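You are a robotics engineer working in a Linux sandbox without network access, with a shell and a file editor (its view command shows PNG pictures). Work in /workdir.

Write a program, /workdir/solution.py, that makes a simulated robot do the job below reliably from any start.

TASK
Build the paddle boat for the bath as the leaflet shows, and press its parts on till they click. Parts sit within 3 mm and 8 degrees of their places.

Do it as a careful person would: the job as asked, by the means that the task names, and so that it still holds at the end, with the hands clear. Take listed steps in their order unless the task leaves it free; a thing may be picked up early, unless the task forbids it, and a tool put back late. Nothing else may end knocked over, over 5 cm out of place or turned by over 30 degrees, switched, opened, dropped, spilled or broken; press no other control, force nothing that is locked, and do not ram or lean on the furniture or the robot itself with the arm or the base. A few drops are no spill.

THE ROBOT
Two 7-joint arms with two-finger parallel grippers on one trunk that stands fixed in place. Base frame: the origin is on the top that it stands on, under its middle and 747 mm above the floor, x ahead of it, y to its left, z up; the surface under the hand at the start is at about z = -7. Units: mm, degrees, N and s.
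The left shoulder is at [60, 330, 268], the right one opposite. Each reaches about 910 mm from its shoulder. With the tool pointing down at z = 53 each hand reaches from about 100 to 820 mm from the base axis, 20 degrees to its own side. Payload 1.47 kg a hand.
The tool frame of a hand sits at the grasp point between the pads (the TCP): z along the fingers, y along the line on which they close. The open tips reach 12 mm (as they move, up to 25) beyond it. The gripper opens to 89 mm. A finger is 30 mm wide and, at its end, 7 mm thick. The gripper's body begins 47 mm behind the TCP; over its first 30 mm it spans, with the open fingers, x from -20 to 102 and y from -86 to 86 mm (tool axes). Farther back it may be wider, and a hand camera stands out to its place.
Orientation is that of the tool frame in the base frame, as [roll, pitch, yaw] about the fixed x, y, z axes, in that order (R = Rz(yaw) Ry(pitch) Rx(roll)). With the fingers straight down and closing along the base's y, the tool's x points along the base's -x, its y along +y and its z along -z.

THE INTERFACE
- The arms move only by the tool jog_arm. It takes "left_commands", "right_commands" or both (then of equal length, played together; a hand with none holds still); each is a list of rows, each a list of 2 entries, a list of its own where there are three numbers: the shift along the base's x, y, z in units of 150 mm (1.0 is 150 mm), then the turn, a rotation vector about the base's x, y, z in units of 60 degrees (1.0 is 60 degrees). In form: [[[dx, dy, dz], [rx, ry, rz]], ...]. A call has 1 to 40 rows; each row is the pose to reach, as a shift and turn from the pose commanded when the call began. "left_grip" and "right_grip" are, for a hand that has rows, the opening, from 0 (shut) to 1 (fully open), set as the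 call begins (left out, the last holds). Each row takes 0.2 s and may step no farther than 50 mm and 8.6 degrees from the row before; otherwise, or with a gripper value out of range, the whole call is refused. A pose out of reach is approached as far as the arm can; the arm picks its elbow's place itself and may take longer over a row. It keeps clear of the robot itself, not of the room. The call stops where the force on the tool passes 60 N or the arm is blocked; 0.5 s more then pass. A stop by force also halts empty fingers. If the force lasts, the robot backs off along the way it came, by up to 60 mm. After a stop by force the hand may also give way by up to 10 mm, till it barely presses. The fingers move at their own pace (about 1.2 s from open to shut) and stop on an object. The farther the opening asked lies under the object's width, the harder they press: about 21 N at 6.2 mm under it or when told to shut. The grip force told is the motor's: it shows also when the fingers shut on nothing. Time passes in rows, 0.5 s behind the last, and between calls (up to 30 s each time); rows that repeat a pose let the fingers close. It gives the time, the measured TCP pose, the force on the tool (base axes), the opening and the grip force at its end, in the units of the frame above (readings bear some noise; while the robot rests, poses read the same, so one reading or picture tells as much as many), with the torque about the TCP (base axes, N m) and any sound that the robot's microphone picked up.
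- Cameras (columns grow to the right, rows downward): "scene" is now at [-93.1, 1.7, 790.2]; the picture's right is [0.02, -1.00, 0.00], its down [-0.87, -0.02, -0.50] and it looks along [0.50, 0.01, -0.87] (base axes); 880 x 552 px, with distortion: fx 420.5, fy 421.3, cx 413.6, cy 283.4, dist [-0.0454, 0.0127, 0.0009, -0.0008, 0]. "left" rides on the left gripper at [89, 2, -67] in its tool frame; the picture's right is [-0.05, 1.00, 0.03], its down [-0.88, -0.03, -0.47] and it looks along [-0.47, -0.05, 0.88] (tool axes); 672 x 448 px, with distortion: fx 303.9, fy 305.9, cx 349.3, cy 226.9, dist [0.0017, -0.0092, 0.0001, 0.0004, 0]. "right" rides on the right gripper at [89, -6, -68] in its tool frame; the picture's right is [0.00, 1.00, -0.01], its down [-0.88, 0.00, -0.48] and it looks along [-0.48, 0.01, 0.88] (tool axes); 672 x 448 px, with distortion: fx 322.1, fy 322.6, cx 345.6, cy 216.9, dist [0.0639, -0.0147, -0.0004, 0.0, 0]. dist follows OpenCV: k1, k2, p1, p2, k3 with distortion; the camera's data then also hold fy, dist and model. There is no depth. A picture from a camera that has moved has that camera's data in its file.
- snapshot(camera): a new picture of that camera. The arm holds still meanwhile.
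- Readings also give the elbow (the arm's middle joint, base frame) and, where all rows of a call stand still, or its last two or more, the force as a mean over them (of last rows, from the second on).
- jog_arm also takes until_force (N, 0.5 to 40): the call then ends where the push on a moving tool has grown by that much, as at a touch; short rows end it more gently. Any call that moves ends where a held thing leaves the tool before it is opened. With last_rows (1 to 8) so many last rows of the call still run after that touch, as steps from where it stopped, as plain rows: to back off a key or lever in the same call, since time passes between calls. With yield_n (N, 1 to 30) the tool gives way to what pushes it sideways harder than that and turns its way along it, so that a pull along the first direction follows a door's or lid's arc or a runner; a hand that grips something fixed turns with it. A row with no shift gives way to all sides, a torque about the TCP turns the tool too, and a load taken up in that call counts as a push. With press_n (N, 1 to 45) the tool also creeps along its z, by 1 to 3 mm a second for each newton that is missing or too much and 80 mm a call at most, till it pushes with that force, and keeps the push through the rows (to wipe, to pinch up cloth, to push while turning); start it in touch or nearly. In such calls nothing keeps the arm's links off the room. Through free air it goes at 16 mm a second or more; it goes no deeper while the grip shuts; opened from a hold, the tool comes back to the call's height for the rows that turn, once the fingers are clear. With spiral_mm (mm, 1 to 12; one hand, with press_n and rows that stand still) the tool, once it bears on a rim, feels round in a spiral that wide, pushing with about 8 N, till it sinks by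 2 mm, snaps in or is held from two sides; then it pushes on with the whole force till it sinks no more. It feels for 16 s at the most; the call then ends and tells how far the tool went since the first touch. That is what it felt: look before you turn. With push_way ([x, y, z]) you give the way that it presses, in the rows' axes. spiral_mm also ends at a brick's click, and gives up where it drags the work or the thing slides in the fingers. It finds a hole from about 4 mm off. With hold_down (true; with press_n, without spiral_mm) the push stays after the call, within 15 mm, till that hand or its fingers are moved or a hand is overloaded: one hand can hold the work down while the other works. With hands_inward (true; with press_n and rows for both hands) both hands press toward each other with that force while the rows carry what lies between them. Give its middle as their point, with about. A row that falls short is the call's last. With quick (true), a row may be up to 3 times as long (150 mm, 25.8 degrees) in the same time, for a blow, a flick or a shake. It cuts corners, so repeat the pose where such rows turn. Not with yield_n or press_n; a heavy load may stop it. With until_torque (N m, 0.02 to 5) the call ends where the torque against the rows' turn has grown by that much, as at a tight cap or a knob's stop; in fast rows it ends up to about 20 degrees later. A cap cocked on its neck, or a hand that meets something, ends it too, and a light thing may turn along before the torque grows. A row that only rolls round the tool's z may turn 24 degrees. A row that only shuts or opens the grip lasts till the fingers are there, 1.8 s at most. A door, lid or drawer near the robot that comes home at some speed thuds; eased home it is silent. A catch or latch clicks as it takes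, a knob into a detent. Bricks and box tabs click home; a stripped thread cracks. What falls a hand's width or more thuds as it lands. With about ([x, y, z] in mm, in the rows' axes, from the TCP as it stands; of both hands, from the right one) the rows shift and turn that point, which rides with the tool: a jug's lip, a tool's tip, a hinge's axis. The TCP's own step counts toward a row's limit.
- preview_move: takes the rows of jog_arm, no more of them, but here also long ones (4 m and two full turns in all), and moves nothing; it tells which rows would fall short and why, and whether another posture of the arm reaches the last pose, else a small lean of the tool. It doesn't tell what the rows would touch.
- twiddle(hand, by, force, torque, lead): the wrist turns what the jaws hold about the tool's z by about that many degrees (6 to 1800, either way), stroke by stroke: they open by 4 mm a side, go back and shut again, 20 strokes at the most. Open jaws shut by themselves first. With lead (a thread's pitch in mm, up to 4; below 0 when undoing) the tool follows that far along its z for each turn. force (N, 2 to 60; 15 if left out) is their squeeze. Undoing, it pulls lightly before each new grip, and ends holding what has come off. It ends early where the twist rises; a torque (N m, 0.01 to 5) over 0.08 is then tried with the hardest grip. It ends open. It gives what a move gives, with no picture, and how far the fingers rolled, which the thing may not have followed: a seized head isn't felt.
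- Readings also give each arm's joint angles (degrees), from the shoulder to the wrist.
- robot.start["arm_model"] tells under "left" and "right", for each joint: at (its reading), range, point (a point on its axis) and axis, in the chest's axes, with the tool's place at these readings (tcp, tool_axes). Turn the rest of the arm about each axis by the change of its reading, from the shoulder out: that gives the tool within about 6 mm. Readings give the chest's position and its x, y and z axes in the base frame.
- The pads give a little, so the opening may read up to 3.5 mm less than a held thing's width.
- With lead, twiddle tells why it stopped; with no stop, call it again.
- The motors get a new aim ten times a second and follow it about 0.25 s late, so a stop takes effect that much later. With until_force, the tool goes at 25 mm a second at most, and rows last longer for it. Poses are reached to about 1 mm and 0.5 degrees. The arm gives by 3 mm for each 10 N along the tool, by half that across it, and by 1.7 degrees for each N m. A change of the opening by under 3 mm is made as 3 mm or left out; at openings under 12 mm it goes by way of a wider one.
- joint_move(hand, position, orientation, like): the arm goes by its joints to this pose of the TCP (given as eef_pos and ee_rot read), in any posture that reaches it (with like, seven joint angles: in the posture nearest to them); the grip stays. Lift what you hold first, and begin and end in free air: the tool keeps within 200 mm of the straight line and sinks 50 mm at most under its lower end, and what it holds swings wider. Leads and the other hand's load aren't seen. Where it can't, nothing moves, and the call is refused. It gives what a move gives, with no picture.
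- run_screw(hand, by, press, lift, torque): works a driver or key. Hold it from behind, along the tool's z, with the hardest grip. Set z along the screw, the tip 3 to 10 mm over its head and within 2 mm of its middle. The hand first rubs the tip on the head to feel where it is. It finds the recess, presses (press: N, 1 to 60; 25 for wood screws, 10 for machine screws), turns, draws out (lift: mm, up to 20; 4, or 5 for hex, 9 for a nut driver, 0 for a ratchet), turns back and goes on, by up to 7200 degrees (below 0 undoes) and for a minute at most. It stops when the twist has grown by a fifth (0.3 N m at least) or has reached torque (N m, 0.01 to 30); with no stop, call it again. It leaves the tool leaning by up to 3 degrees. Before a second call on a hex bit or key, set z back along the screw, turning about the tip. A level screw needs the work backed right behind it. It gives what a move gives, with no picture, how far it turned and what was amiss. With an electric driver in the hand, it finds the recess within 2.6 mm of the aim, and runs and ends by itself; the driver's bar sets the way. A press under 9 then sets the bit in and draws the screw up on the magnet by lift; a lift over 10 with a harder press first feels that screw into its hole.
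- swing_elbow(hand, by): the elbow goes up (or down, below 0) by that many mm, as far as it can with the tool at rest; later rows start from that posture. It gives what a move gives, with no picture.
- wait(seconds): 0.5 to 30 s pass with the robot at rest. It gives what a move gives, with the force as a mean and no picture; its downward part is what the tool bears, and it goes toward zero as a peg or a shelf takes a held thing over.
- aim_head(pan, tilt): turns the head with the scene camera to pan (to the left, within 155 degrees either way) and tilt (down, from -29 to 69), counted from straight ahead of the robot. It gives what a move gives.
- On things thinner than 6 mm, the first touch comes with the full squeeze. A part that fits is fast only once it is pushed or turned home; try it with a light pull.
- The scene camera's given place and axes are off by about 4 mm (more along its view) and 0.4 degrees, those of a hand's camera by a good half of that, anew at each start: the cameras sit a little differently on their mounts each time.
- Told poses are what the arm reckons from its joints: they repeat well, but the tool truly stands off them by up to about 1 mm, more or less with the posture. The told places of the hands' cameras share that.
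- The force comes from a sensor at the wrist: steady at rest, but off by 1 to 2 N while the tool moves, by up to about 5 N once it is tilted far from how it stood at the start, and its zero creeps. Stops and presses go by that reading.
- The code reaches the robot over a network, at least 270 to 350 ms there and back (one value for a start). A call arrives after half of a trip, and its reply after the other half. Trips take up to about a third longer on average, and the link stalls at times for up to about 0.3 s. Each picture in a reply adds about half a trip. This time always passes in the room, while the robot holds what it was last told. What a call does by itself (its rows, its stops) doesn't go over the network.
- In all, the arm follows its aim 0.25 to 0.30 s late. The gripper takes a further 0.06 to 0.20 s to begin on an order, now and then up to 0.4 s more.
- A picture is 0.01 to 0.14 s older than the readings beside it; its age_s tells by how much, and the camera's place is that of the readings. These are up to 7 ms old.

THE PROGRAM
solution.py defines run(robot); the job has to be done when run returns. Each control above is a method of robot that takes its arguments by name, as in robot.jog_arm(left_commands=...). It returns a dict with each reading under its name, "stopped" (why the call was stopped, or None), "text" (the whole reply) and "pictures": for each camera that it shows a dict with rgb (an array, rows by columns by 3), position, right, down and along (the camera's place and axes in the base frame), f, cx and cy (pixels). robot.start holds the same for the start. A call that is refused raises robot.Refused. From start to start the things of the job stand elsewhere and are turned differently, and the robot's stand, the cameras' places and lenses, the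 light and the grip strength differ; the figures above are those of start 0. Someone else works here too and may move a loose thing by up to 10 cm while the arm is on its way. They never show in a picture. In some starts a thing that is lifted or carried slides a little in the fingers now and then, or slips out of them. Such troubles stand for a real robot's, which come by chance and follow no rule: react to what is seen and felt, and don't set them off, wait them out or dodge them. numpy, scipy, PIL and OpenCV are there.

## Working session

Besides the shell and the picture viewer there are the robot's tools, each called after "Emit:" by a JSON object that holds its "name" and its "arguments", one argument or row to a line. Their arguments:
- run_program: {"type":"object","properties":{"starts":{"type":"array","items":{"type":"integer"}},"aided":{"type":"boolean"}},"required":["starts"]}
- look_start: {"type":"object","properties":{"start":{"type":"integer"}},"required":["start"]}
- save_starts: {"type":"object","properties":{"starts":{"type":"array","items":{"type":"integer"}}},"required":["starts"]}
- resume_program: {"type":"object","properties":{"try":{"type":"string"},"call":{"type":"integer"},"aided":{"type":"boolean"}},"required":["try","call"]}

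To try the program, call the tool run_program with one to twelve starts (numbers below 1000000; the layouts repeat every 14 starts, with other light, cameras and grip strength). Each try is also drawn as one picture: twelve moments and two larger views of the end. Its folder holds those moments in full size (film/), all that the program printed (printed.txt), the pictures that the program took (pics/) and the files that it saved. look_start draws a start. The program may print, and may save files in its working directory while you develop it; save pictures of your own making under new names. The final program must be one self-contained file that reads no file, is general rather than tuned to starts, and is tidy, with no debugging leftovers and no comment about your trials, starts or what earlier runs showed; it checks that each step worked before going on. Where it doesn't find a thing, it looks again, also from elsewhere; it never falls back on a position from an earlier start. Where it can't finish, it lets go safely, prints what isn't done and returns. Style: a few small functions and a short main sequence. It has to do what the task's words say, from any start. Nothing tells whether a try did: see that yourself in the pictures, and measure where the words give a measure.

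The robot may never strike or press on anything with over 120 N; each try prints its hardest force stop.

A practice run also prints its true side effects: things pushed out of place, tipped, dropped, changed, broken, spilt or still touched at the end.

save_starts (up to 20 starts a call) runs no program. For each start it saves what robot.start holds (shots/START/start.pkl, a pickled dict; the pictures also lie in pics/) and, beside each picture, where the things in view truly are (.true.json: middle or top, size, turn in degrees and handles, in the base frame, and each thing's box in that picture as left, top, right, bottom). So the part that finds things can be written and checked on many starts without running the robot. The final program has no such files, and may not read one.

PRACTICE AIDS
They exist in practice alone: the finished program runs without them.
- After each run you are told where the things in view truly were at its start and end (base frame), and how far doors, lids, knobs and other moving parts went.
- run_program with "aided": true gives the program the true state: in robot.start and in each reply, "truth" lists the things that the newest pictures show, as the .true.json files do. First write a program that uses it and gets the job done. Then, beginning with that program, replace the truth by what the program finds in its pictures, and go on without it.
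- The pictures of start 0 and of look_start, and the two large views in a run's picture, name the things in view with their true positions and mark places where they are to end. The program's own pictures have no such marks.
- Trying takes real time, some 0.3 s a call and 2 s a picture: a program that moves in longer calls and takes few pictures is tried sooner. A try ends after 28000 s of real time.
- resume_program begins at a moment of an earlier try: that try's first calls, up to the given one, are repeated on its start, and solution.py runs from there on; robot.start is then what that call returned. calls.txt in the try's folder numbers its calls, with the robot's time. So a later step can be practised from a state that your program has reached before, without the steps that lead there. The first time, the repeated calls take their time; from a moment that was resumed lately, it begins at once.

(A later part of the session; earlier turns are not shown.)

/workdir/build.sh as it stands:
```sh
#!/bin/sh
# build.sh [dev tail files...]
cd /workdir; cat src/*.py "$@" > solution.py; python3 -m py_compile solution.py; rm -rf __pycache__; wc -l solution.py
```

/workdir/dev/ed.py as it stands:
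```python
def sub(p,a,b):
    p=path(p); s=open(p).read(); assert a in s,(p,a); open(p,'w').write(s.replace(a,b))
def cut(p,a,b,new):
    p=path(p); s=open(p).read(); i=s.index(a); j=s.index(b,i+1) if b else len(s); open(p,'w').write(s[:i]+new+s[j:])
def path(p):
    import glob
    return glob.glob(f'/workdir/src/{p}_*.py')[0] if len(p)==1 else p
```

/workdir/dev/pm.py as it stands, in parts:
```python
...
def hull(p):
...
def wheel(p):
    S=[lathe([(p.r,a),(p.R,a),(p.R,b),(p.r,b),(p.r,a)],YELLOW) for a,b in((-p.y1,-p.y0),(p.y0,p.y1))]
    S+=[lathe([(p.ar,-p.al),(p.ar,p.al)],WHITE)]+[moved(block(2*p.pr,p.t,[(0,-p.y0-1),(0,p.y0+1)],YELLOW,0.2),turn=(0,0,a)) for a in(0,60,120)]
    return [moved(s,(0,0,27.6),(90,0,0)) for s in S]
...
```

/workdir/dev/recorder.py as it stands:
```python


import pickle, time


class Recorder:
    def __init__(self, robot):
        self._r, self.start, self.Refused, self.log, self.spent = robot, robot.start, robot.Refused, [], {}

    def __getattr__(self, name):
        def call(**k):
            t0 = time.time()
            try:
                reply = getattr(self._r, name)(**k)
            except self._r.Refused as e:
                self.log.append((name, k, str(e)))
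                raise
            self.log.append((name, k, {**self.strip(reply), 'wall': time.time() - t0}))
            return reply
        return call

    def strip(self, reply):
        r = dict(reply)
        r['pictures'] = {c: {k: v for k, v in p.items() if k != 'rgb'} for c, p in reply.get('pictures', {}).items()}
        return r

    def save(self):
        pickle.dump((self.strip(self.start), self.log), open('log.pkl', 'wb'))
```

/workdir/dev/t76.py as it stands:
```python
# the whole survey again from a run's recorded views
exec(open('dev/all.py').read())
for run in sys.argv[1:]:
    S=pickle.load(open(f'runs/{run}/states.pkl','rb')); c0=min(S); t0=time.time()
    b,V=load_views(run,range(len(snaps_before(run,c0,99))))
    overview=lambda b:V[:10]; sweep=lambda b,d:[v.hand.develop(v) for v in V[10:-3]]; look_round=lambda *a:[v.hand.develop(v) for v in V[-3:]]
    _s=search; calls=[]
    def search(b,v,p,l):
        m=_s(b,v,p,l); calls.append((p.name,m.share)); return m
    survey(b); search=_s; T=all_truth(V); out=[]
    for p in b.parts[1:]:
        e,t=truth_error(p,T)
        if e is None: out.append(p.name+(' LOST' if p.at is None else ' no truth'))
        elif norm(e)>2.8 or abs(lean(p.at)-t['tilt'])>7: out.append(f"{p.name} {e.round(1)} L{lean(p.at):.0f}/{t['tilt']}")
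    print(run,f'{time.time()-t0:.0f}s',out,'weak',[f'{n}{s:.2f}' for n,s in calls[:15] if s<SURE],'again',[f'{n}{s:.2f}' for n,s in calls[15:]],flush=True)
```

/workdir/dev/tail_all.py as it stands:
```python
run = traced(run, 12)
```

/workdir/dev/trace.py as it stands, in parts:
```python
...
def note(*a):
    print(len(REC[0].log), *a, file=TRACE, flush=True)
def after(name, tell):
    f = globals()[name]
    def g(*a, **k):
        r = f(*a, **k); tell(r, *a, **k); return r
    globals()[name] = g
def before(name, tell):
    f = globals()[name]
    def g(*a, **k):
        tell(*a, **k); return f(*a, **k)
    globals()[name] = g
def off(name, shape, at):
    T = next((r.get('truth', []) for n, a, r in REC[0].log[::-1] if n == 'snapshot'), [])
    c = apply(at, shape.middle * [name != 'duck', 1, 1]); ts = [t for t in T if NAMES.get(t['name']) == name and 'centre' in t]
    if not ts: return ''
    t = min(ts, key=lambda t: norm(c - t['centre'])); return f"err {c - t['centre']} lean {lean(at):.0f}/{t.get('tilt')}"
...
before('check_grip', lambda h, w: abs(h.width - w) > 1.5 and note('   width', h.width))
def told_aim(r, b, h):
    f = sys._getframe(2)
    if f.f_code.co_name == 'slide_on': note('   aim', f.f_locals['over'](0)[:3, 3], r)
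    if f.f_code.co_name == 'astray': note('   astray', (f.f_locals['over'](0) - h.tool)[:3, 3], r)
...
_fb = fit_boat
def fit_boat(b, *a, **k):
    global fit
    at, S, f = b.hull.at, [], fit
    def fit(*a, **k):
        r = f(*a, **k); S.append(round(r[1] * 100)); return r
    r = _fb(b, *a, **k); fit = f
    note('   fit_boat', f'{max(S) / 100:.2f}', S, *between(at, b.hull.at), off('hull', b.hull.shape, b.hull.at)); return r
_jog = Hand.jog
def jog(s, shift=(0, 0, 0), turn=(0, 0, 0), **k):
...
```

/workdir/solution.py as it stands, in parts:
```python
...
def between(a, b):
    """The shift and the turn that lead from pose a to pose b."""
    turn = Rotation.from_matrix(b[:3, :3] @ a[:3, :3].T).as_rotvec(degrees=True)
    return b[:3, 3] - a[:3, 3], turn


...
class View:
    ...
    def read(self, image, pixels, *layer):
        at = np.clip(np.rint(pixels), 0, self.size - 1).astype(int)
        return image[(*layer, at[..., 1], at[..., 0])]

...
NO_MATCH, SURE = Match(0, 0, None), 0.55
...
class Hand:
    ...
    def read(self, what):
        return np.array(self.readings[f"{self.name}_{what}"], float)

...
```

View /workdir/v/a.png

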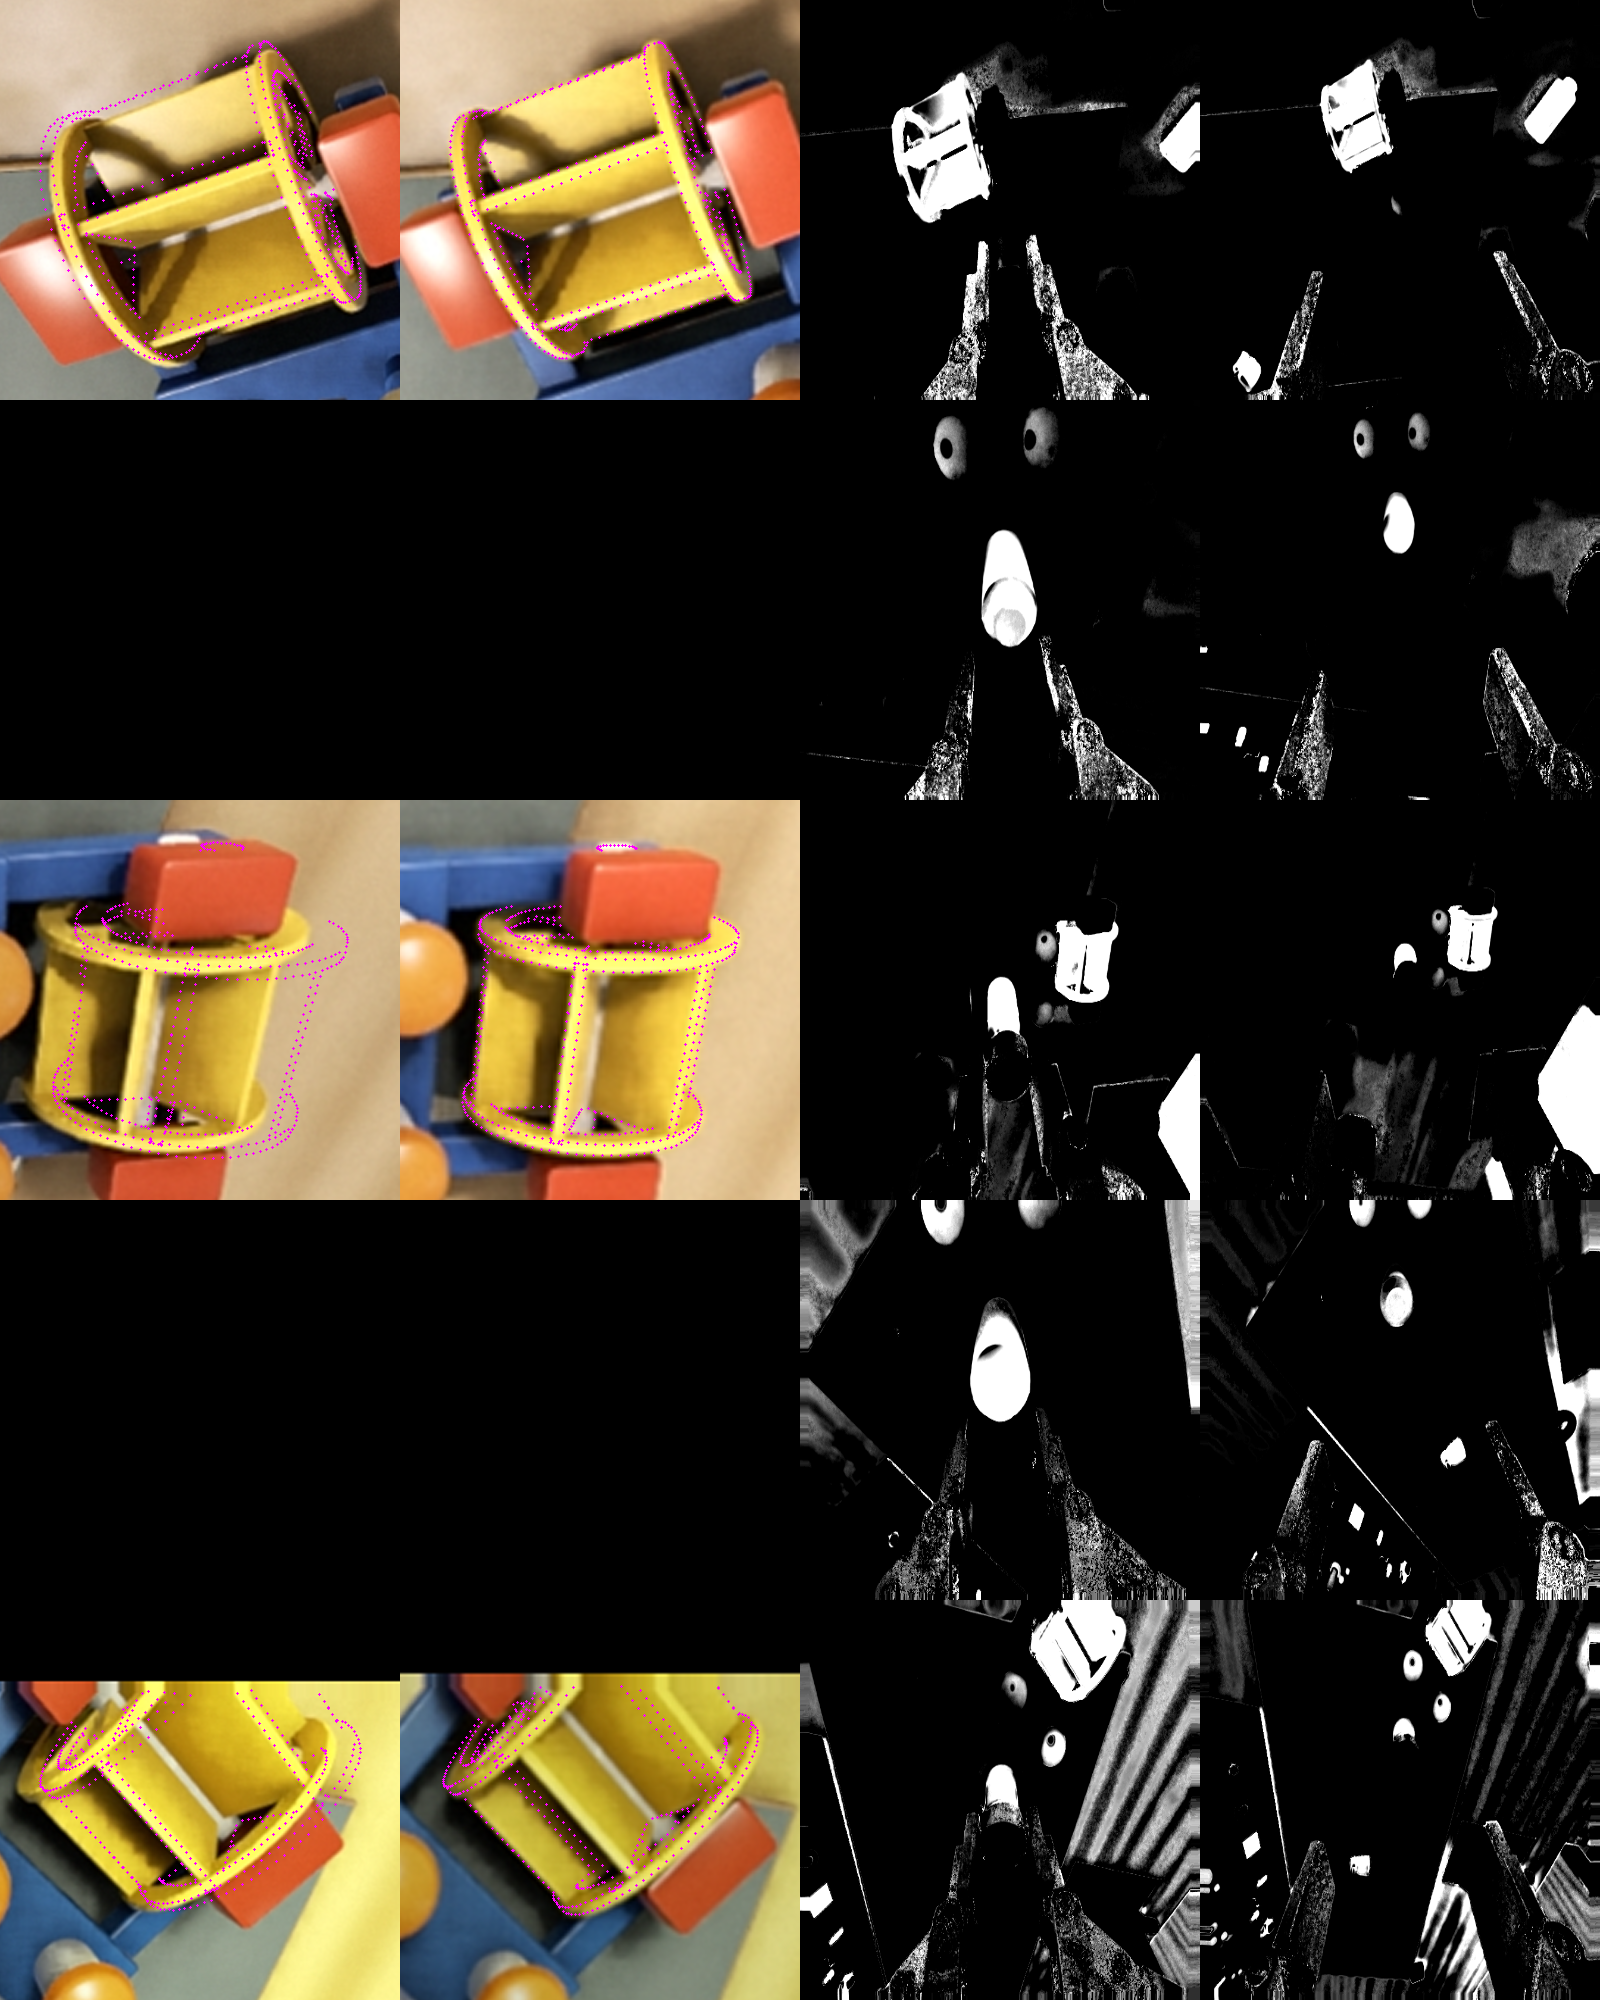

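```bash
cd /workdir && cat /tmp/a.txt; pkill -f dev/t76.py; python3 - <<'E'
exec(open('dev/ed.py').read())
sub('dev/trace.py','def told_aim(r, b, h):','def told_aim(r, b, h, n):')
sub('dev/trace.py','''    r = _fb(b, *a, **k); fit = f
    note('   fit_boat', f'{max(S) / 100:.2f}', S, *between(at, b.hull.at), off('hull', b.hull.shape, b.hull.at)); return r
''','''    try: return _fb(b, *a, **k)
    finally:
        fit = f; note('   fit_boat', f'{max(S) / 100:.2f}', S, *between(at, b.hull.at), off('hull', b.hull.shape, b.hull.at))
after('wheel_slide', lambda r, b: note('   WHEEL', round(r, 1), off('wheel', b.wheel.shape, b.wheel.at)))
after('search', lambda r, b, v, p, l: (r.share < SURE or len(l) > 1) and note('   search', p.name, len(v), f'{r.share:.2f}', r.at is not None and off(p.name, p.shape, r.at)))
before('hand_over', lambda b, p: note('   HANDOVER'))
''')
E
awk 'length>120{print FILENAME": "FNR}' src/*.py; ./build.sh dev/recorder.py dev/trace.py dev/tail_all.py; python3 -m pyflakes solution.py 2>/dev/null | head; rm -rf src_029; cp -r src src_029; df -h /workdir | tail -1
```

```text
028_start32 171s [] weak ['wheelhouse0.51', 'ballast0.49', 'duck0.53'] again ['ballast0.57']
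027_start46 200s ['ballast [-2.3 -0.2  3.5] L7/0', 'clip [-0.3  1.   1.3] L88/0'] weak ['cabin0.45', 'wheelhouse0.49', 'ballast0.52'] again ['cabin0.70', 'wheelhouse0.67', 'duck0.58']
028_start0 74s ['wheel [-0.5 -0.5 -1.5] L0/180'] weak [] again []
028_start1 72s [] weak [] again []
028_start21 239s [] weak ['wheel0.55', 'ballast0.53', 'duck0.54', 'vent0.53', 'flag0.52'] again []
2093 solution.py
/dev/vda        252G  4.9G   77G   6% /
```

Emit:
{"name": "run_program", "arguments": {
  "starts": [60,52,44,55,84,45,49,50],
  "aided": true
}}

```text
start 60: the program ran to its end; ended at 1780 s after 868 calls; force stops 0; side effects: none; picture: runs/029_start60/film.png
truly, at the start (base frame, mm): boat hull middle [468.0, 46.0, 23.0], turned 16.0 degrees; ballast block middle [328.0, -59.0, 15.0], turned 34.0 degrees; paddle wheel middle [670.0, 40.0, 28.0], turned -15.0 degrees; life ring middle [117.0, 160.0, 5.0], turned 43.0 degrees; boat cabin middle [220.0, 93.0, 20.0], turned 77.0 degrees; axle clip middle [680.0, 250.0, 7.0], turned -140.0 degrees; axle clip middle [525.0, 252.0, 7.0], turned -133.0 degrees; deck vent middle [407.0, 129.0, 10.0], turned -36.0 degrees; deck vent middle [623.0, 251.0, 10.0], turned 16.0 degrees; wheelhouse middle [70.0, -131.0, 9.0], turned -160.0 degrees; smokestack middle [158.0, 12.0, 11.0], turned -172.0 degrees; wheelhouse roof middle [336.0, 192.0, 6.0], turned 1.0 degrees; smokestack crown middle [329.0, 102.0, 7.0], turned 31.0 degrees; duck captain middle [722.0, 248.0, 11.0], turned -7.0 degrees; boat mast middle [610.0, 160.0, 8.0], turned -120.0 degrees; boat flag middle [379.0, 262.0, 7.0], turned 4.0 degrees
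truly, at the end (base frame, mm): boat hull middle [455.0, 59.0, 23.0], turned 90.0 degrees; paddle wheel middle [455.0, -58.0, 34.0], turned 90.0 degrees; life ring middle [455.0, 37.0, 76.0], turned 169.0 degrees; boat cabin middle [455.0, 59.0, 57.0], turned 90.0 degrees; axle clip middle [489.0, -58.0, 48.0], turned -91.0 degrees; axle clip middle [420.0, -58.0, 48.0], turned -91.0 degrees; deck vent middle [432.0, -5.0, 54.0], turned -56.0 degrees; deck vent middle [478.0, -5.0, 54.0], turned -31.0 degrees; wheelhouse middle [455.0, 82.0, 87.0], turned -90.0 degrees; smokestack middle [455.0, 37.0, 94.0], turned -57.0 degrees; wheelhouse roof middle [455.0, 82.0, 104.0], turned 89.0 degrees; smokestack crown middle [455.0, 37.0, 120.0], turned 27.0 degrees; duck captain middle [456.0, 127.0, 60.0], turned 90.0 degrees; boat mast middle [456.0, 166.0, 78.0], turned 87.0 degrees; boat flag middle [456.0, 154.0, 122.0], turned 89.0 degrees; boat leaflet middle [373.0, 390.0, 124.0], turned 14.0 degrees
wall 2443 cpu 449 MB 522

start 52: the program ran to its end; ended at 2517 s after 1172 calls; force stops 0; side effects: none; picture: runs/029_start52/film.png
truly, at the start (base frame, mm): boat hull middle [262.0, 379.0, 27.0], turned 43.0 degrees; ballast block middle [232.0, 552.0, 13.0], turned -124.0 degrees; paddle wheel middle [209.0, 176.0, 28.0], turned 87.0 degrees; life ring middle [506.0, 573.0, 10.0], turned 81.0 degrees; boat cabin middle [471.0, 429.0, 24.0], turned -89.0 degrees; axle clip middle [514.0, 73.0, 12.0], turned -131.0 degrees; axle clip middle [227.0, 86.0, 12.0], turned -128.0 degrees; deck vent middle [381.0, -74.0, 8.0], turned -95.0 degrees; deck vent middle [435.0, -84.0, 8.0], turned -40.0 degrees; wheelhouse middle [199.0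, 653.0, 13.0], turned 2.0 degrees; smokestack middle [537.0, 677.0, 9.0], turned 48.0 degrees; wheelhouse roof middle [298.0, 606.0, 11.0], turned -143.0 degrees; smokestack crown middle [531.0, 456.0, 12.0], turned -16.0 degrees; duck captain middle [347.0, 168.0, 16.0], turned -166.0 degrees; boat mast middle [397.0, 112.0, 12.0], turned 28.0 degrees; boat flag middle [414.0, 181.0, 12.0], turned 6.0 degrees
truly, at the end (base frame, mm): boat hull middle [376.0, 106.0, 27.0], turned 87.0 degrees; paddle wheel middle [370.0, -4.0, 38.0], turned 87.0 degrees; life ring middle [375.0, 86.0, 78.0], turned 2.0 degrees; boat cabin middle [376.0, 106.0, 60.0], turned 87.0 degrees; axle clip middle [403.0, -6.0, 51.0], turned 88.0 degrees; axle clip middle [336.0, -2.0, 51.0], turned -93.0 degrees; deck vent middle [394.0, 45.0, 57.0], turned -172.0 degrees; deck vent middle [351.0, 47.0, 57.0], turned -121.0 degrees; wheelhouse middle [377.0, 128.0, 88.0], turned -94.0 degrees; smokestack middle [375.0, 86.0, 95.0], turned -94.0 degrees; wheelhouse roof middle [377.0, 128.0, 105.0], turned -95.0 degrees; smokestack crown middle [375.0, 86.0, 119.0], turned -44.0 degrees; duck captain middle [380.0, 172.0, 62.0], turned 71.0 degrees; boat mast middle [382.0, 208.0, 80.0], turned 17.0 degrees; boat flag middle [381.0, 197.0, 121.0], turned 88.0 degrees; bath boat board middle [411.0, 326.0, 1.0], turned -99.0 degrees
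176 the left arm is held up
504 the vent has turned in the fingers
578 the fingers don't hold the part
863 the left arm is held up
934 it found no way there; nothing moved
wall 3137 cpu 475 MB 501

start 44: the program ran to its end; ended at 2238 s after 1075 calls; force stops 0; side effects: none; picture: runs/029_start44/film.png
truly, at the start (base frame, mm): boat hull middle [530.0, -60.0, 27.0], turned 1.0 degrees; ballast block middle [467.0, 23.0, 20.0], turned 111.0 degrees; paddle wheel middle [756.0, -44.0, 31.0], turned -1.0 degrees; life ring middle [362.0, -120.0, 11.0], turned -79.0 degrees; boat cabin middle [330.0, 20.0, 24.0], turned -59.0 degrees; axle clip middle [835.0, -64.0, 12.0], turned -88.0 degrees; axle clip middle [716.0, -128.0, 12.0], turned 166.0 degrees; deck vent middle [661.0, 108.0, 15.0], turned 103.0 degrees; deck vent middle [815.0, 88.0, 15.0], turned -48.0 degrees; wheelhouse middle [219.0, 101.0, 20.0], turned 48.0 degrees; smokestack middle [257.0, 0.0, 16.0], turned 128.0 degrees; wheelhouse roof middle [247.0, -124.0, 12.0], turned 174.0 degrees; smokestack crown middle [404.0, -142.0, 12.0], turned -6.0 degrees; duck captain middle [530.0, -194.0, 10.0], turned 41.0 degrees; boat mast middle [600.0, 12.0, 13.0], turned 122.0 degrees; boat flag middle [685.0, 36.0, 12.0], turned -76.0 degrees
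truly, at the end (base frame, mm): boat hull middle [485.0, -3.0, 27.0], turned 104.0 degrees; paddle wheel middle [510.0, -105.0, 37.0], turned 104.0 degrees; life ring middle [490.0, -22.0, 75.0], turned -113.0 degrees; boat cabin middle [485.0, -3.0, 58.0], turned 104.0 degrees; axle clip middle [480.0, -112.0, 50.0], turned -76.0 degrees; axle clip middle [541.0, -97.0, 50.0], turned 105.0 degrees; deck vent middle [479.0, -63.0, 55.0], turned -87.0 degrees; deck vent middle [519.0, -53.0, 55.0], turned 36.0 degrees; wheelhouse middle [480.0, 17.0, 84.0], turned 104.0 degrees; smokestack middle [490.0, -22.0, 91.0], turned -35.0 degrees; wheelhouse roof middle [480.0, 17.0, 100.0], turned 104.0 degrees; smokestack crown middle [490.0, -22.0, 114.0], turned -122.0 degrees; duck captain middle [470.0, 57.0, 60.0], turned 105.0 degrees; boat mast middle [461.0, 91.0, 76.0], turned -46.0 degrees; boat flag middle [464.0, 81.0, 116.0], turned 105.0 degrees; boat leaflet middle [523.0, 306.0, 128.0], turned -1.0 degrees
222 something is in the way
714 the crown doesn't click
904 it found no way there; nothing moved
wall 3078 cpu 544 MB 636

start 55: the program ran to its end; ended at 1903 s after 867 calls; force stops 0; side effects: boat flag was dropped, not set down; picture: runs/029_start55/film.png
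truly, at the start (base frame, mm): boat hull middle [238.0, 361.0, 24.0], turned -75.0 degrees; ballast block middle [82.0, 588.0, 9.0], turned 13.0 degrees; paddle wheel middle [195.0, 103.0, 29.0], turned -127.0 degrees; life ring middle [441.0, 480.0, 5.0], turned 162.0 degrees; boat cabin middle [210.0, 567.0, 21.0], turned 118.0 degrees; axle clip middle [136.0, 399.0, 0.0], turned -83.0 degrees; axle clip middle [299.0, 80.0, 7.0], turned 159.0 degrees; deck vent middle [325.0, 417.0, 10.0], turned 40.0 degrees; deck vent middle [447.0, 259.0, 10.0], turned -138.0 degrees; wheelhouse middle [121.0, 712.0, 10.0], turned -38.0 degrees; smokestack middle [395.0, 625.0, 12.0], turned 180.0 degrees; wheelhouse roof middle [320.0, 689.0, 7.0], turned 75.0 degrees; smokestack crown middle [158.0, 452.0, 7.0], turned -69.0 degrees; duck captain middle [417.0, 160.0, 12.0], turned -86.0 degrees; boat mast middle [408.0, 20.0, 5.0], turned -74.0 degrees; boat flag middle [418.0, 353.0, 8.0], turned 150.0 degrees
truly, at the end (base frame, mm): boat hull middle [287.0, 133.0, 24.0], turned 91.0 degrees; paddle wheel middle [288.0, 11.0, 36.0], turned -89.0 degrees; life ring middle [287.0, 110.0, 79.0], turned -86.0 degrees; boat cabin middle [287.0, 133.0, 59.0], turned 91.0 degrees; axle clip middle [325.0, 12.0, 50.0], turned -89.0 degrees; axle clip middle [253.0, 11.0, 50.0], turned -90.0 degrees; deck vent middle [264.0, 67.0, 56.0], turned -135.0 degrees; deck vent middle [312.0, 67.0, 56.0], turned -130.0 degrees; boat mast middle [285.0, 244.0, 81.0], turned 51.0 degrees; boat flag middle [394.0, 77.0, 5.0], turned -166.0 degrees; teal pajama top middle [328.0, -208.0, 14.0], its own corners (two of the hem, then the upper outer ends) [[353.0, -257.0, -5.0], [321.0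, -204.0, -6.0], [388.0, -172.0, -7.0], [215.0, -258.0, -6.0]], the middle of its top edge [290.0, -164.0, -6.0], 22% lying open; folded pajama top middle [596.0, -229.0, 23.0], turned 4.0 degrees; folded pajama top middle [594.0, -222.0, 2.0], turned 2.0 degrees; bath boat board middle [316.0, 370.0, -4.0], turned -87.0 degrees; boat leaflet middle [590.0, 370.0, 119.0], turned -86.0 degrees
699 the duck has moved
861 no free way for the left arm
865 no free way for the left arm
865 no free way for the left arm
865 no free way for the left arm
865 no free way for the left arm
865 no free way for the left arm
865 no free way for the left arm
Stopped: no free way for the left arm. Not fitted: flag
865 no free way for the left arm
wall 2429 cpu 453 MB 506

start 84: the program ran to its end; ended at 269 s after 145 calls; force stops 0; side effects: none; picture: runs/029_start84/film.png
truly, at the start (base frame, mm): boat hull middle [538.0, 41.0, 24.0], turned 6.0 degrees; ballast block middle [341.0, 202.0, 16.0], turned -59.0 degrees; paddle wheel middle [954.0, 173.0, 23.0], turned 23.0 degrees; life ring middle [348.0, 84.0, 6.0], turned 77.0 degrees; boat cabin middle [440.0, -142.0, 14.0], turned -138.0 degrees; axle clip middle [682.0, 171.0, 8.0], turned 159.0 degrees; axle clip middle [727.0, -9.0, 8.0], turned 28.0 degrees; deck vent middle [844.0, -7.0, 8.0], turned -151.0 degrees; deck vent middle [694.0, 101.0, 11.0], turned 111.0 degrees; wheelhouse middle [87.0, 63.0, 10.0], turned -175.0 degrees; smokestack middle [184.0, 64.0, 12.0], turned -68.0 degrees; wheelhouse roof middle [304.0, -184.0, 1.0], turned -11.0 degrees; smokestack crown middle [288.0, 107.0, 8.0], turned -180.0 degrees; duck captain middle [699.0, 227.0, 12.0], turned -111.0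 degrees; boat mast middle [760.0, 237.0, 8.0], turned -167.0 degrees; boat flag middle [614.0, 135.0, 8.0], turned -110.0 degrees
truly, at the end (base frame, mm): boat hull middle [538.0, 41.0, 24.0], turned 6.0 degrees; ballast block middle [341.0, 202.0, 16.0], turned -59.0 degrees; paddle wheel middle [954.0, 173.0, 23.0], turned 23.0 degrees; life ring middle [348.0, 84.0, 6.0], turned 77.0 degrees; boat cabin middle [440.0, -142.0, 14.0], turned -138.0 degrees; axle clip middle [682.0, 171.0, 8.0], turned 159.0 degrees; axle clip middle [727.0, -9.0, 8.0], turned 28.0 degrees; deck vent middle [844.0, -7.0, 8.0], turned -151.0 degrees; deck vent middle [694.0, 101.0, 11.0], turned 111.0 degrees; wheelhouse middle [87.0, 63.0, 10.0], turned -175.0 degrees; smokestack middle [184.0, 64.0, 12.0], turned -68.0 degrees; wheelhouse roof middle [304.0, -184.0, 1.0], turned -11.0 degrees; smokestack crown middle [288.0, 107.0, 8.0], turned -180.0 degrees; duck captain middle [699.0, 227.0, 12.0], turned -111.0 degrees; boat mast middle [760.0, 237.0, 8.0], turned -167.0 degrees; boat flag middle [614.0, 135.0, 8.0], turned -110.0 degrees
25 the board is not to be seen
49 the board is not to be seen
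73 the board is not to be seen
97 the board is not to be seen
121 the board is not to be seen
145 the board is not to be seen
145 the board is not to be seen
Stopped: the board is not to be seen. Not fitted: ballast, cabin, wheel, clip, clip, vent, vent, stack, wheelhouse, ring, crown, roof, duck, mast, flag
wall 392 cpu 52 MB 347

start 45: the program crashed; ended at 1910 s after 840 calls; force stops 0; side effects: boat roof was dropped, not set down; picture: runs/029_start45/film.png
truly, at the start (base frame, mm): boat hull middle [271.0, 365.0, 23.0], turned -99.0 degrees; ballast block middle [191.0, 428.0, 16.0], turned 170.0 degrees; paddle wheel middle [377.0, 138.0, 28.0], turned 170.0 degrees; life ring middle [479.0, 574.0, 7.0], turned 74.0 degrees; boat cabin middle [446.0, 416.0, 20.0], turned 107.0 degrees; axle clip middle [214.0, 161.0, 8.0], turned -121.0 degrees; axle clip middle [269.0, -3.0, 2.0], turned 122.0 degrees; deck vent middle [333.0, 198.0, 11.0], turned -21.0 degrees; deck vent middle [232.0, 94.0, 11.0], turned -105.0 degrees; wheelhouse middle [350.0, 689.0, 17.0], turned -179.0 degrees; smokestack middle [240.0, 776.0, 6.0], turned -13.0 degrees; wheelhouse roof middle [484.0, 668.0, 8.0], turned -21.0 degrees; smokestack crown middle [379.0, 574.0, 8.0], turned 71.0 degrees; duck captain middle [319.0, 292.0, 12.0], turned -136.0 degrees; boat mast middle [402.0, 8.0, 6.0], turned -101.0 degrees; boat flag middle [434.0, 204.0, 9.0], turned -165.0 degrees
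truly, at the end (base frame, mm): boat hull middle [385.0, 207.0, 23.0], turned -89.0 degrees; paddle wheel middle [386.0, 315.0, 34.0], turned 91.0 degrees; life ring middle [385.0, 227.0, 73.0], turned -138.0 degrees; boat cabin middle [385.0, 207.0, 56.0], turned -89.0 degrees; axle clip middle [416.0, 316.0, 47.0], turned -88.0 degrees; axle clip middle [351.0, 315.0, 47.0], turned 89.0 degrees; deck vent middle [406.0, 266.0, 53.0], turned -17.0 degrees; deck vent middle [363.0, 266.0, 53.0], turned 99.0 degrees; wheelhouse middle [386.0, 185.0, 83.0], turned 90.0 degrees; smokestack middle [385.0, 227.0, 90.0], turned -46.0 degrees; wheelhouse roof middle [508.0, 198.0, 16.0], turned 86.0 degrees; smokestack crown middle [385.0, 227.0, 114.0], turned -28.0 degrees; duck captain middle [409.0, 649.0, 12.0], turned -76.0 degrees; boat mast middle [402.0, 8.0, 6.0], turned -101.0 degrees; boat flag middle [292.0, 563.0, 6.0], turned 173.0 degrees; boat leaflet middle [612.0, 344.0, 127.0], turned -93.0 degrees
184 the fingers don't hold the part
279 the fingers don't hold the part
768 the left arm is held up
wall 2467 cpu 473 MB 499
Traceback (most recent call last):
  File "solution.py", line 2087, in go
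    body(robot)
    ~~~~^^^^^^^
  File "solution.py", line 1940, in run
    persist(bench, mount, part)
    ~~~~~~~^^^^^^^^^^^^^^^^^^^^
  File "solution.py", line 1928, in persist
    return step(bench, *arguments)
  File "solution.py", line 1991, in g
    tell(*a, **k); return f(*a, **k)
                          ~^^^^^^^^^
  File "solution.py", line 1916, in mount
    carry(bench, part, staging)
    ~~~~~^^^^^^^^^^^^^^^^^^^^^^
  File "solution.py", line 1711, in carry
    with holding(bench, part, plan) as hand:
         ~~~~~~~^^^^^^^^^^^^^^^^^^^
  File "solution.py", line 1697, in holding
    grip_part(bench, part, plan)
    ~~~~~~~~~^^^^^^^^^^^^^^^^^^^
  File "solution.py", line 1991, in g
    tell(*a, **k); return f(*a, **k)
    ~~~~^^^^^^^^^
  File "solution.py", line 2022, in told_take
    note('TAKE', p.name, plan.hand.name, f'cost {plan.cost:.0f} ({plan.pick.cost:.0f},{plan.place.cost:.0f}) lean {lean(-plan.pick.tool):.0f}/{lean(-plan.place.tool):.0f} w {plan.width:.1f}', p.middle, f'L{lean(p.at):.0f} ->', plan.goal[:3, 3], f'L{lean(plan.goal):.0f}', 't', plan.hand.readings['t'])
                         ^^^^^^^^^^^^^^
AttributeError: 'NoneType' object has no attribute 'name'

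start 49: the program ran to its end; ended at 2158 s after 967 calls; force stops 0; side effects: none; picture: runs/029_start49/film.png
truly, at the start (base frame, mm): boat hull middle [251.0, 374.0, 25.0], turned -92.0 degrees; ballast block middle [391.0, 516.0, 18.0], turned 41.0 degrees; paddle wheel middle [328.0, 183.0, 29.0], turned 16.0 degrees; life ring middle [351.0, 450.0, 9.0], turned -46.0 degrees; boat cabin middle [196.0, 612.0, 22.0], turned -85.0 degrees; axle clip middle [176.0, 124.0, 8.0], turned 149.0 degrees; axle clip middle [189.0, 281.0, 10.0], turned 69.0 degrees; deck vent middle [176.0, 61.0, 9.0], turned 163.0 degrees; deck vent middle [377.0, 237.0, 13.0], turned 170.0 degrees; wheelhouse middle [474.0, 682.0, 18.0], turned 57.0 degrees; smokestack middle [301.0, 747.0, 8.0], turned 152.0 degrees; wheelhouse roof middle [195.0, 791.0, 3.0], turned -54.0 degrees; smokestack crown middle [125.0, 478.0, 3.0], turned 106.0 degrees; duck captain middle [391.0, 377.0, 14.0], turned 151.0 degrees; boat mast middle [186.0, 213.0, 11.0], turned 99.0 degrees; boat flag middle [428.0, 257.0, 10.0], turned 105.0 degrees
truly, at the end (base frame, mm): boat hull middle [318.0, 148.0, 25.0], turned 95.0 degrees; paddle wheel middle [329.0, 41.0, 36.0], turned 96.0 degrees; life ring middle [320.0, 129.0, 75.0], turned -59.0 degrees; boat cabin middle [318.0, 148.0, 57.0], turned 96.0 degrees; axle clip middle [296.0, 37.0, 49.0], turned -85.0 degrees; axle clip middle [361.0, 44.0, 49.0], turned 95.0 degrees; deck vent middle [345.0, 92.0, 54.0], turned -51.0 degrees; deck vent middle [302.0, 88.0, 54.0], turned 5.0 degrees; wheelhouse middle [316.0, 170.0, 84.0], turned -84.0 degrees; smokestack middle [320.0, 128.0, 92.0], turned -42.0 degrees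; wheelhouse roof middle [316.0, 170.0, 101.0], turned 95.0 degrees; smokestack crown middle [320.0, 128.0, 115.0], turned 53.0 degrees; duck captain middle [312.0, 212.0, 59.0], turned 93.0 degrees; boat mast middle [308.0, 248.0, 77.0], turned 17.0 degrees; boat flag middle [309.0, 237.0, 117.0], turned 95.0 degrees; bath boat board middle [341.0, 378.0, -1.0], turned -89.0 degrees
186 the ballast doesn't slide on
638 the fingers don't hold the part
920 it found no way there; nothing moved
wall 2801 cpu 452 MB 506

start 50: the program ran to its end; ended at 1827 s after 878 calls; force stops 0; side effects: none; picture: runs/029_start50/film.png
truly, at the start (base frame, mm): boat hull middle [550.0, -261.0, 25.0], turned 81.0 degrees; ballast block middle [394.0, -205.0, 17.0], turned -175.0 degrees; paddle wheel middle [725.0, -170.0, 30.0], turned 108.0 degrees; life ring middle [281.0, -99.0, 7.0], turned 35.0 degrees; boat cabin middle [423.0, -137.0, 22.0], turned -7.0 degrees; axle clip middle [722.0, -283.0, 8.0], turned -7.0 degrees; axle clip middle [869.0, -296.0, 8.0], turned -115.0 degrees; deck vent middle [767.0, -68.0, 11.0], turned 71.0 degrees; deck vent middle [707.0, -63.0, 11.0], turned -95.0 degrees; wheelhouse middle [352.0, 87.0, 17.0], turned 109.0 degrees; smokestack middle [283.0, 15.0, 13.0], turned -45.0 degrees; wheelhouse roof middle [508.0, -42.0, 8.0], turned 178.0 degrees; smokestack crown middle [527.0, 46.0, 8.0], turned -21.0 degrees; duck captain middle [647.0, -86.0, 13.0], turned 50.0 degrees; boat mast middle [843.0, -175.0, 9.0], turned -150.0 degrees; boat flag middle [653.0, -22.0, 9.0], turned -23.0 degrees
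truly, at the end (base frame, mm): boat hull middle [403.0, -112.0, 25.0], turned 78.0 degrees; paddle wheel middle [377.0, -229.0, 37.0], turned -103.0 degrees; life ring middle [399.0, -134.0, 80.0], turned -7.0 degrees; boat cabin middle [403.0, -112.0, 60.0], turned 78.0 degrees; axle clip middle [413.0, -237.0, 51.0], turned -105.0 degrees; axle clip middle [343.0, -221.0, 51.0], turned 79.0 degrees; deck vent middle [412.0, -181.0, 57.0], turned 45.0 degrees; deck vent middle [366.0, -171.0, 57.0], turned 153.0 degrees; wheelhouse middle [408.0, -89.0, 90.0], turned 77.0 degrees; smokestack middle [399.0, -134.0, 98.0], turned 30.0 degrees; wheelhouse roof middle [408.0, -89.0, 109.0], turned -102.0 degrees; smokestack crown middle [399.0, -134.0, 124.0], turned -4.0 degrees; duck captain middle [419.0, -43.0, 62.0], turned 77.0 degrees; boat mast middle [427.0, -4.0, 82.0], turned 11.0 degrees; boat flag middle [425.0, -16.0, 127.0], turned 78.0 degrees
wall 2491 cpu 435 MB 512
```

```bash
cd /workdir; sed -n '/CHECKPOINT duck/,/CHECKPOINT mast/p' runs/029_start52/trace.txt | cut -c1-190; echo ======; sed -n '/CHECKPOINT flag/,$p' runs/029_start55/trace.txt | cut -c1-190; echo =====; sed -n '/CHECKPOINT roof/,$p' runs/029_start45/trace.txt | cut -c1-190
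```

```text
920 CHECKPOINT duck
924 TAKE duck left cost 58 (5,5) lean 71/30 w 24.4 [415.1 618.9  18.4] L101 -> [412.8 619.2   5.3] L0 t 2002.2
927    grip_part duck 0.76 [0.5 0.6 0. ] [0. 0. 0.] err [0.5 0.2 1.3] lean 101/100
934 FAILED it found no way there; nothing moved ['holding', 'travel', 'swing', 'call']
941    follow_held duck 0.54 [-0.6  0.2  0.3] [ 0.   0.  -0.2] err [-0.2  0.4  0.6] lean 0/3
951 TAKE duck left cost 13 (1,4) lean 0/0 w 24.4 [413.3 619.5  27. ] L0 -> [377.2 172.9  40.8] L0 t 2059.8
953    grip_part duck 0.58 [-0.1  0.5  0. ] [ 0.  0. -0.] err [-0.   0.8  1. ] lean 0/0
962    follow_held duck 0.44 [-0.1  0.1  0.2] [ 0.  -0.  -0.2] err [0.2 0.7 0.8] lean 0/0
962    fit_boat 0.70 [70, 70, 70] [0.5 0.1 0. ] [0.  0.  0.1] err [ 0.3 -0.2  1. ] lean 0/0
963      jog l [  0.5   0.7 -55.9] [-0.  -0.3  0.2] -> [377.9 177.7  90.9] F [0.1 0.6 0.2] 24.8  
964    follow_held duck 0.50 [ 0.2 -0.1  0. ] [0.  0.  0.1] err [0.3 0.5 0.7] lean 0/0
964    fit_boat 0.68 [68, 68, 68] [-0.   0.2  0. ] [0.  0.  0.1] err [0.3 0.  1. ] lean 0/0
964    aim [377.7 177.5  72.8] True
966      jog l [ -0.3  -0.3 -11.5] [-0.  -0.2  0.2] -> [377.5 177.1  74. ] F [-0.3  0.7  0.8] 24.8  stopped in row 8 (left hand): the force 
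967    follow_held duck 0.50 [-0.1 -0.   0.1] [-0.  -0.  -0.1] err [0.1 0.6 0.7] lean 0/0
967    fit_boat 0.67 [67, 67, 67] [-0.1 -0.5  0. ] [0.  0.  0.3] err [0.2 0.6 1. ] lean 0/0
967    astray [-0.2  0.  -1.1] True
968      jog l [ 0.  0. -2.] [0. 0. 0.] -> [377.9 176.9  73.9] F [-1.5  1.5  4.7] 24.8  
969      jog l [-1.5  0.8 -3.2] [ 0.3 -0.  -0. ] -> [378.  176.8  73.8] F [-1.   1.   9.7] 24.8  
970      jog l [-1.5  0.8 -2.2] [0.5 0.4 0. ] -> [378.  176.7  73.7] F [ 0.3  0.7 12.8] 24.8  
976    fit_boat 0.70 [70, 70, 70] [ 0.1 -0.4  0. ] [ 0.   0.  -0.4] err [0.3 0.2 1. ] lean 0/0
976    HOME
980      jog l [-0. -0. -8.] [0 0 0] -> [377.5 172.2 109.3] F [-0.2  0.9  0.6] 0.0  stopped in row 4 (left hand): the force 
981      jog l [ 0.  0. -2.] [0. 0. 0.] -> [378.  171.9 109.2] F [-0.9  1.1  4. ] 0.0  
982      jog l [-1.6  0.9 -3.2] [0.  0.3 0. ] -> [378.3 172.2 108.8] F [-0.4  1.2  9.1] 0.0  
983      jog l [-3.2  0.9 -5.1] [0.8 0.4 0. ] -> [377.5 172.1 108.8] F [ 0.4  0.6 17.1] 0.0  
984      jog l [-3.1  1.3 -7. ] [0.6 0.8 0. ] -> [377.8 172.1 107.8] F [ 2.   1.7 27.6] 0.0 snap 
987 CHECKPOINT mast
======
835 CHECKPOINT flag
842    HANDOVER
842 TAKE flag left cost 0 (3,2) lean 2/90 w 25.8 [418.  353.    9.1] L91 -> [442.9  75.9 215.1] L0 t 1813.2
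844    grip_part flag 0.79 [-0.  -0.5  0. ] [0. 0. 0.] err [-0.1 -0.5  1.1] lean 91/90
853    follow_held flag 0.67 [-1.1  0.2  1. ] [-0.  -0.  -0.2] err [-0.2 -1.2 -0.6] lean 0/1
861 FAILED no free way for the left arm ['park', 'travel', 'route', 'route']
862      jog r [0 0 0] [0 0 0] -> [465.4  63.6 245. ] F [-0.6 -0.3  0.4] 19.9 thud 
865 FAILED no free way for the left arm ['park', 'travel', 'route', 'route']
865 FAILED no free way for the left arm ['park', 'travel', 'route', 'route']
865 FAILED no free way for the left arm ['park', 'travel', 'route', 'route']
865 FAILED no free way for the left arm ['park', 'travel', 'route', 'route']
865 FAILED no free way for the left arm ['park', 'travel', 'route', 'route']
865 FAILED no free way for the left arm ['<module>', 'go', 'run', 'persist']
865 FAILED no free way for the left arm ['park', 'travel', 'route', 'route']
=====
750 CHECKPOINT roof
756 TAKE roof left cost 14 (1,3) lean 0/0 w 44.6 [485.  667.9   8.5] L0 -> [386.  185.   92.9] L0 t 1685.9
759    grip_part roof 0.59 [-0.4  0.4  0. ] [0. 0. 0.] err [0.6 0.3 0.5] lean 0/0
768 FAILED the left arm is held up ['__enter__', 'holding', 'travel', 'swing']
777    fit_boat 0.72 [72, 72, 72] [-0.2 -0.1  0. ] [ 0.  0. -0.] err [ 0.5 -0.7  1. ] lean 0/0
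777 CHECKPOINT roof
791    settle roof 0.00 [0. 0. 0.] [-0. -0.  0.] err [-92.9  15.3  -7. ] lean 1/56
791    settle roof 0.00 [0. 0. 0.] [0. 0. 0.] err [-92.8  15.5  -7. ] lean 0/56
795    search roof 7 0.41 err [ 4.8 -0.1 -3.1] lean 71/56
824    search roof 13 0.50 err [ 4.8 -0.2 -2.6] lean 74/56
840    settle roof 0.51 [-3.5  0.2 -0.2] [ 0.6 12.5 -0.5] err [ 1.8  0.  -1.4] lean 62/56
```

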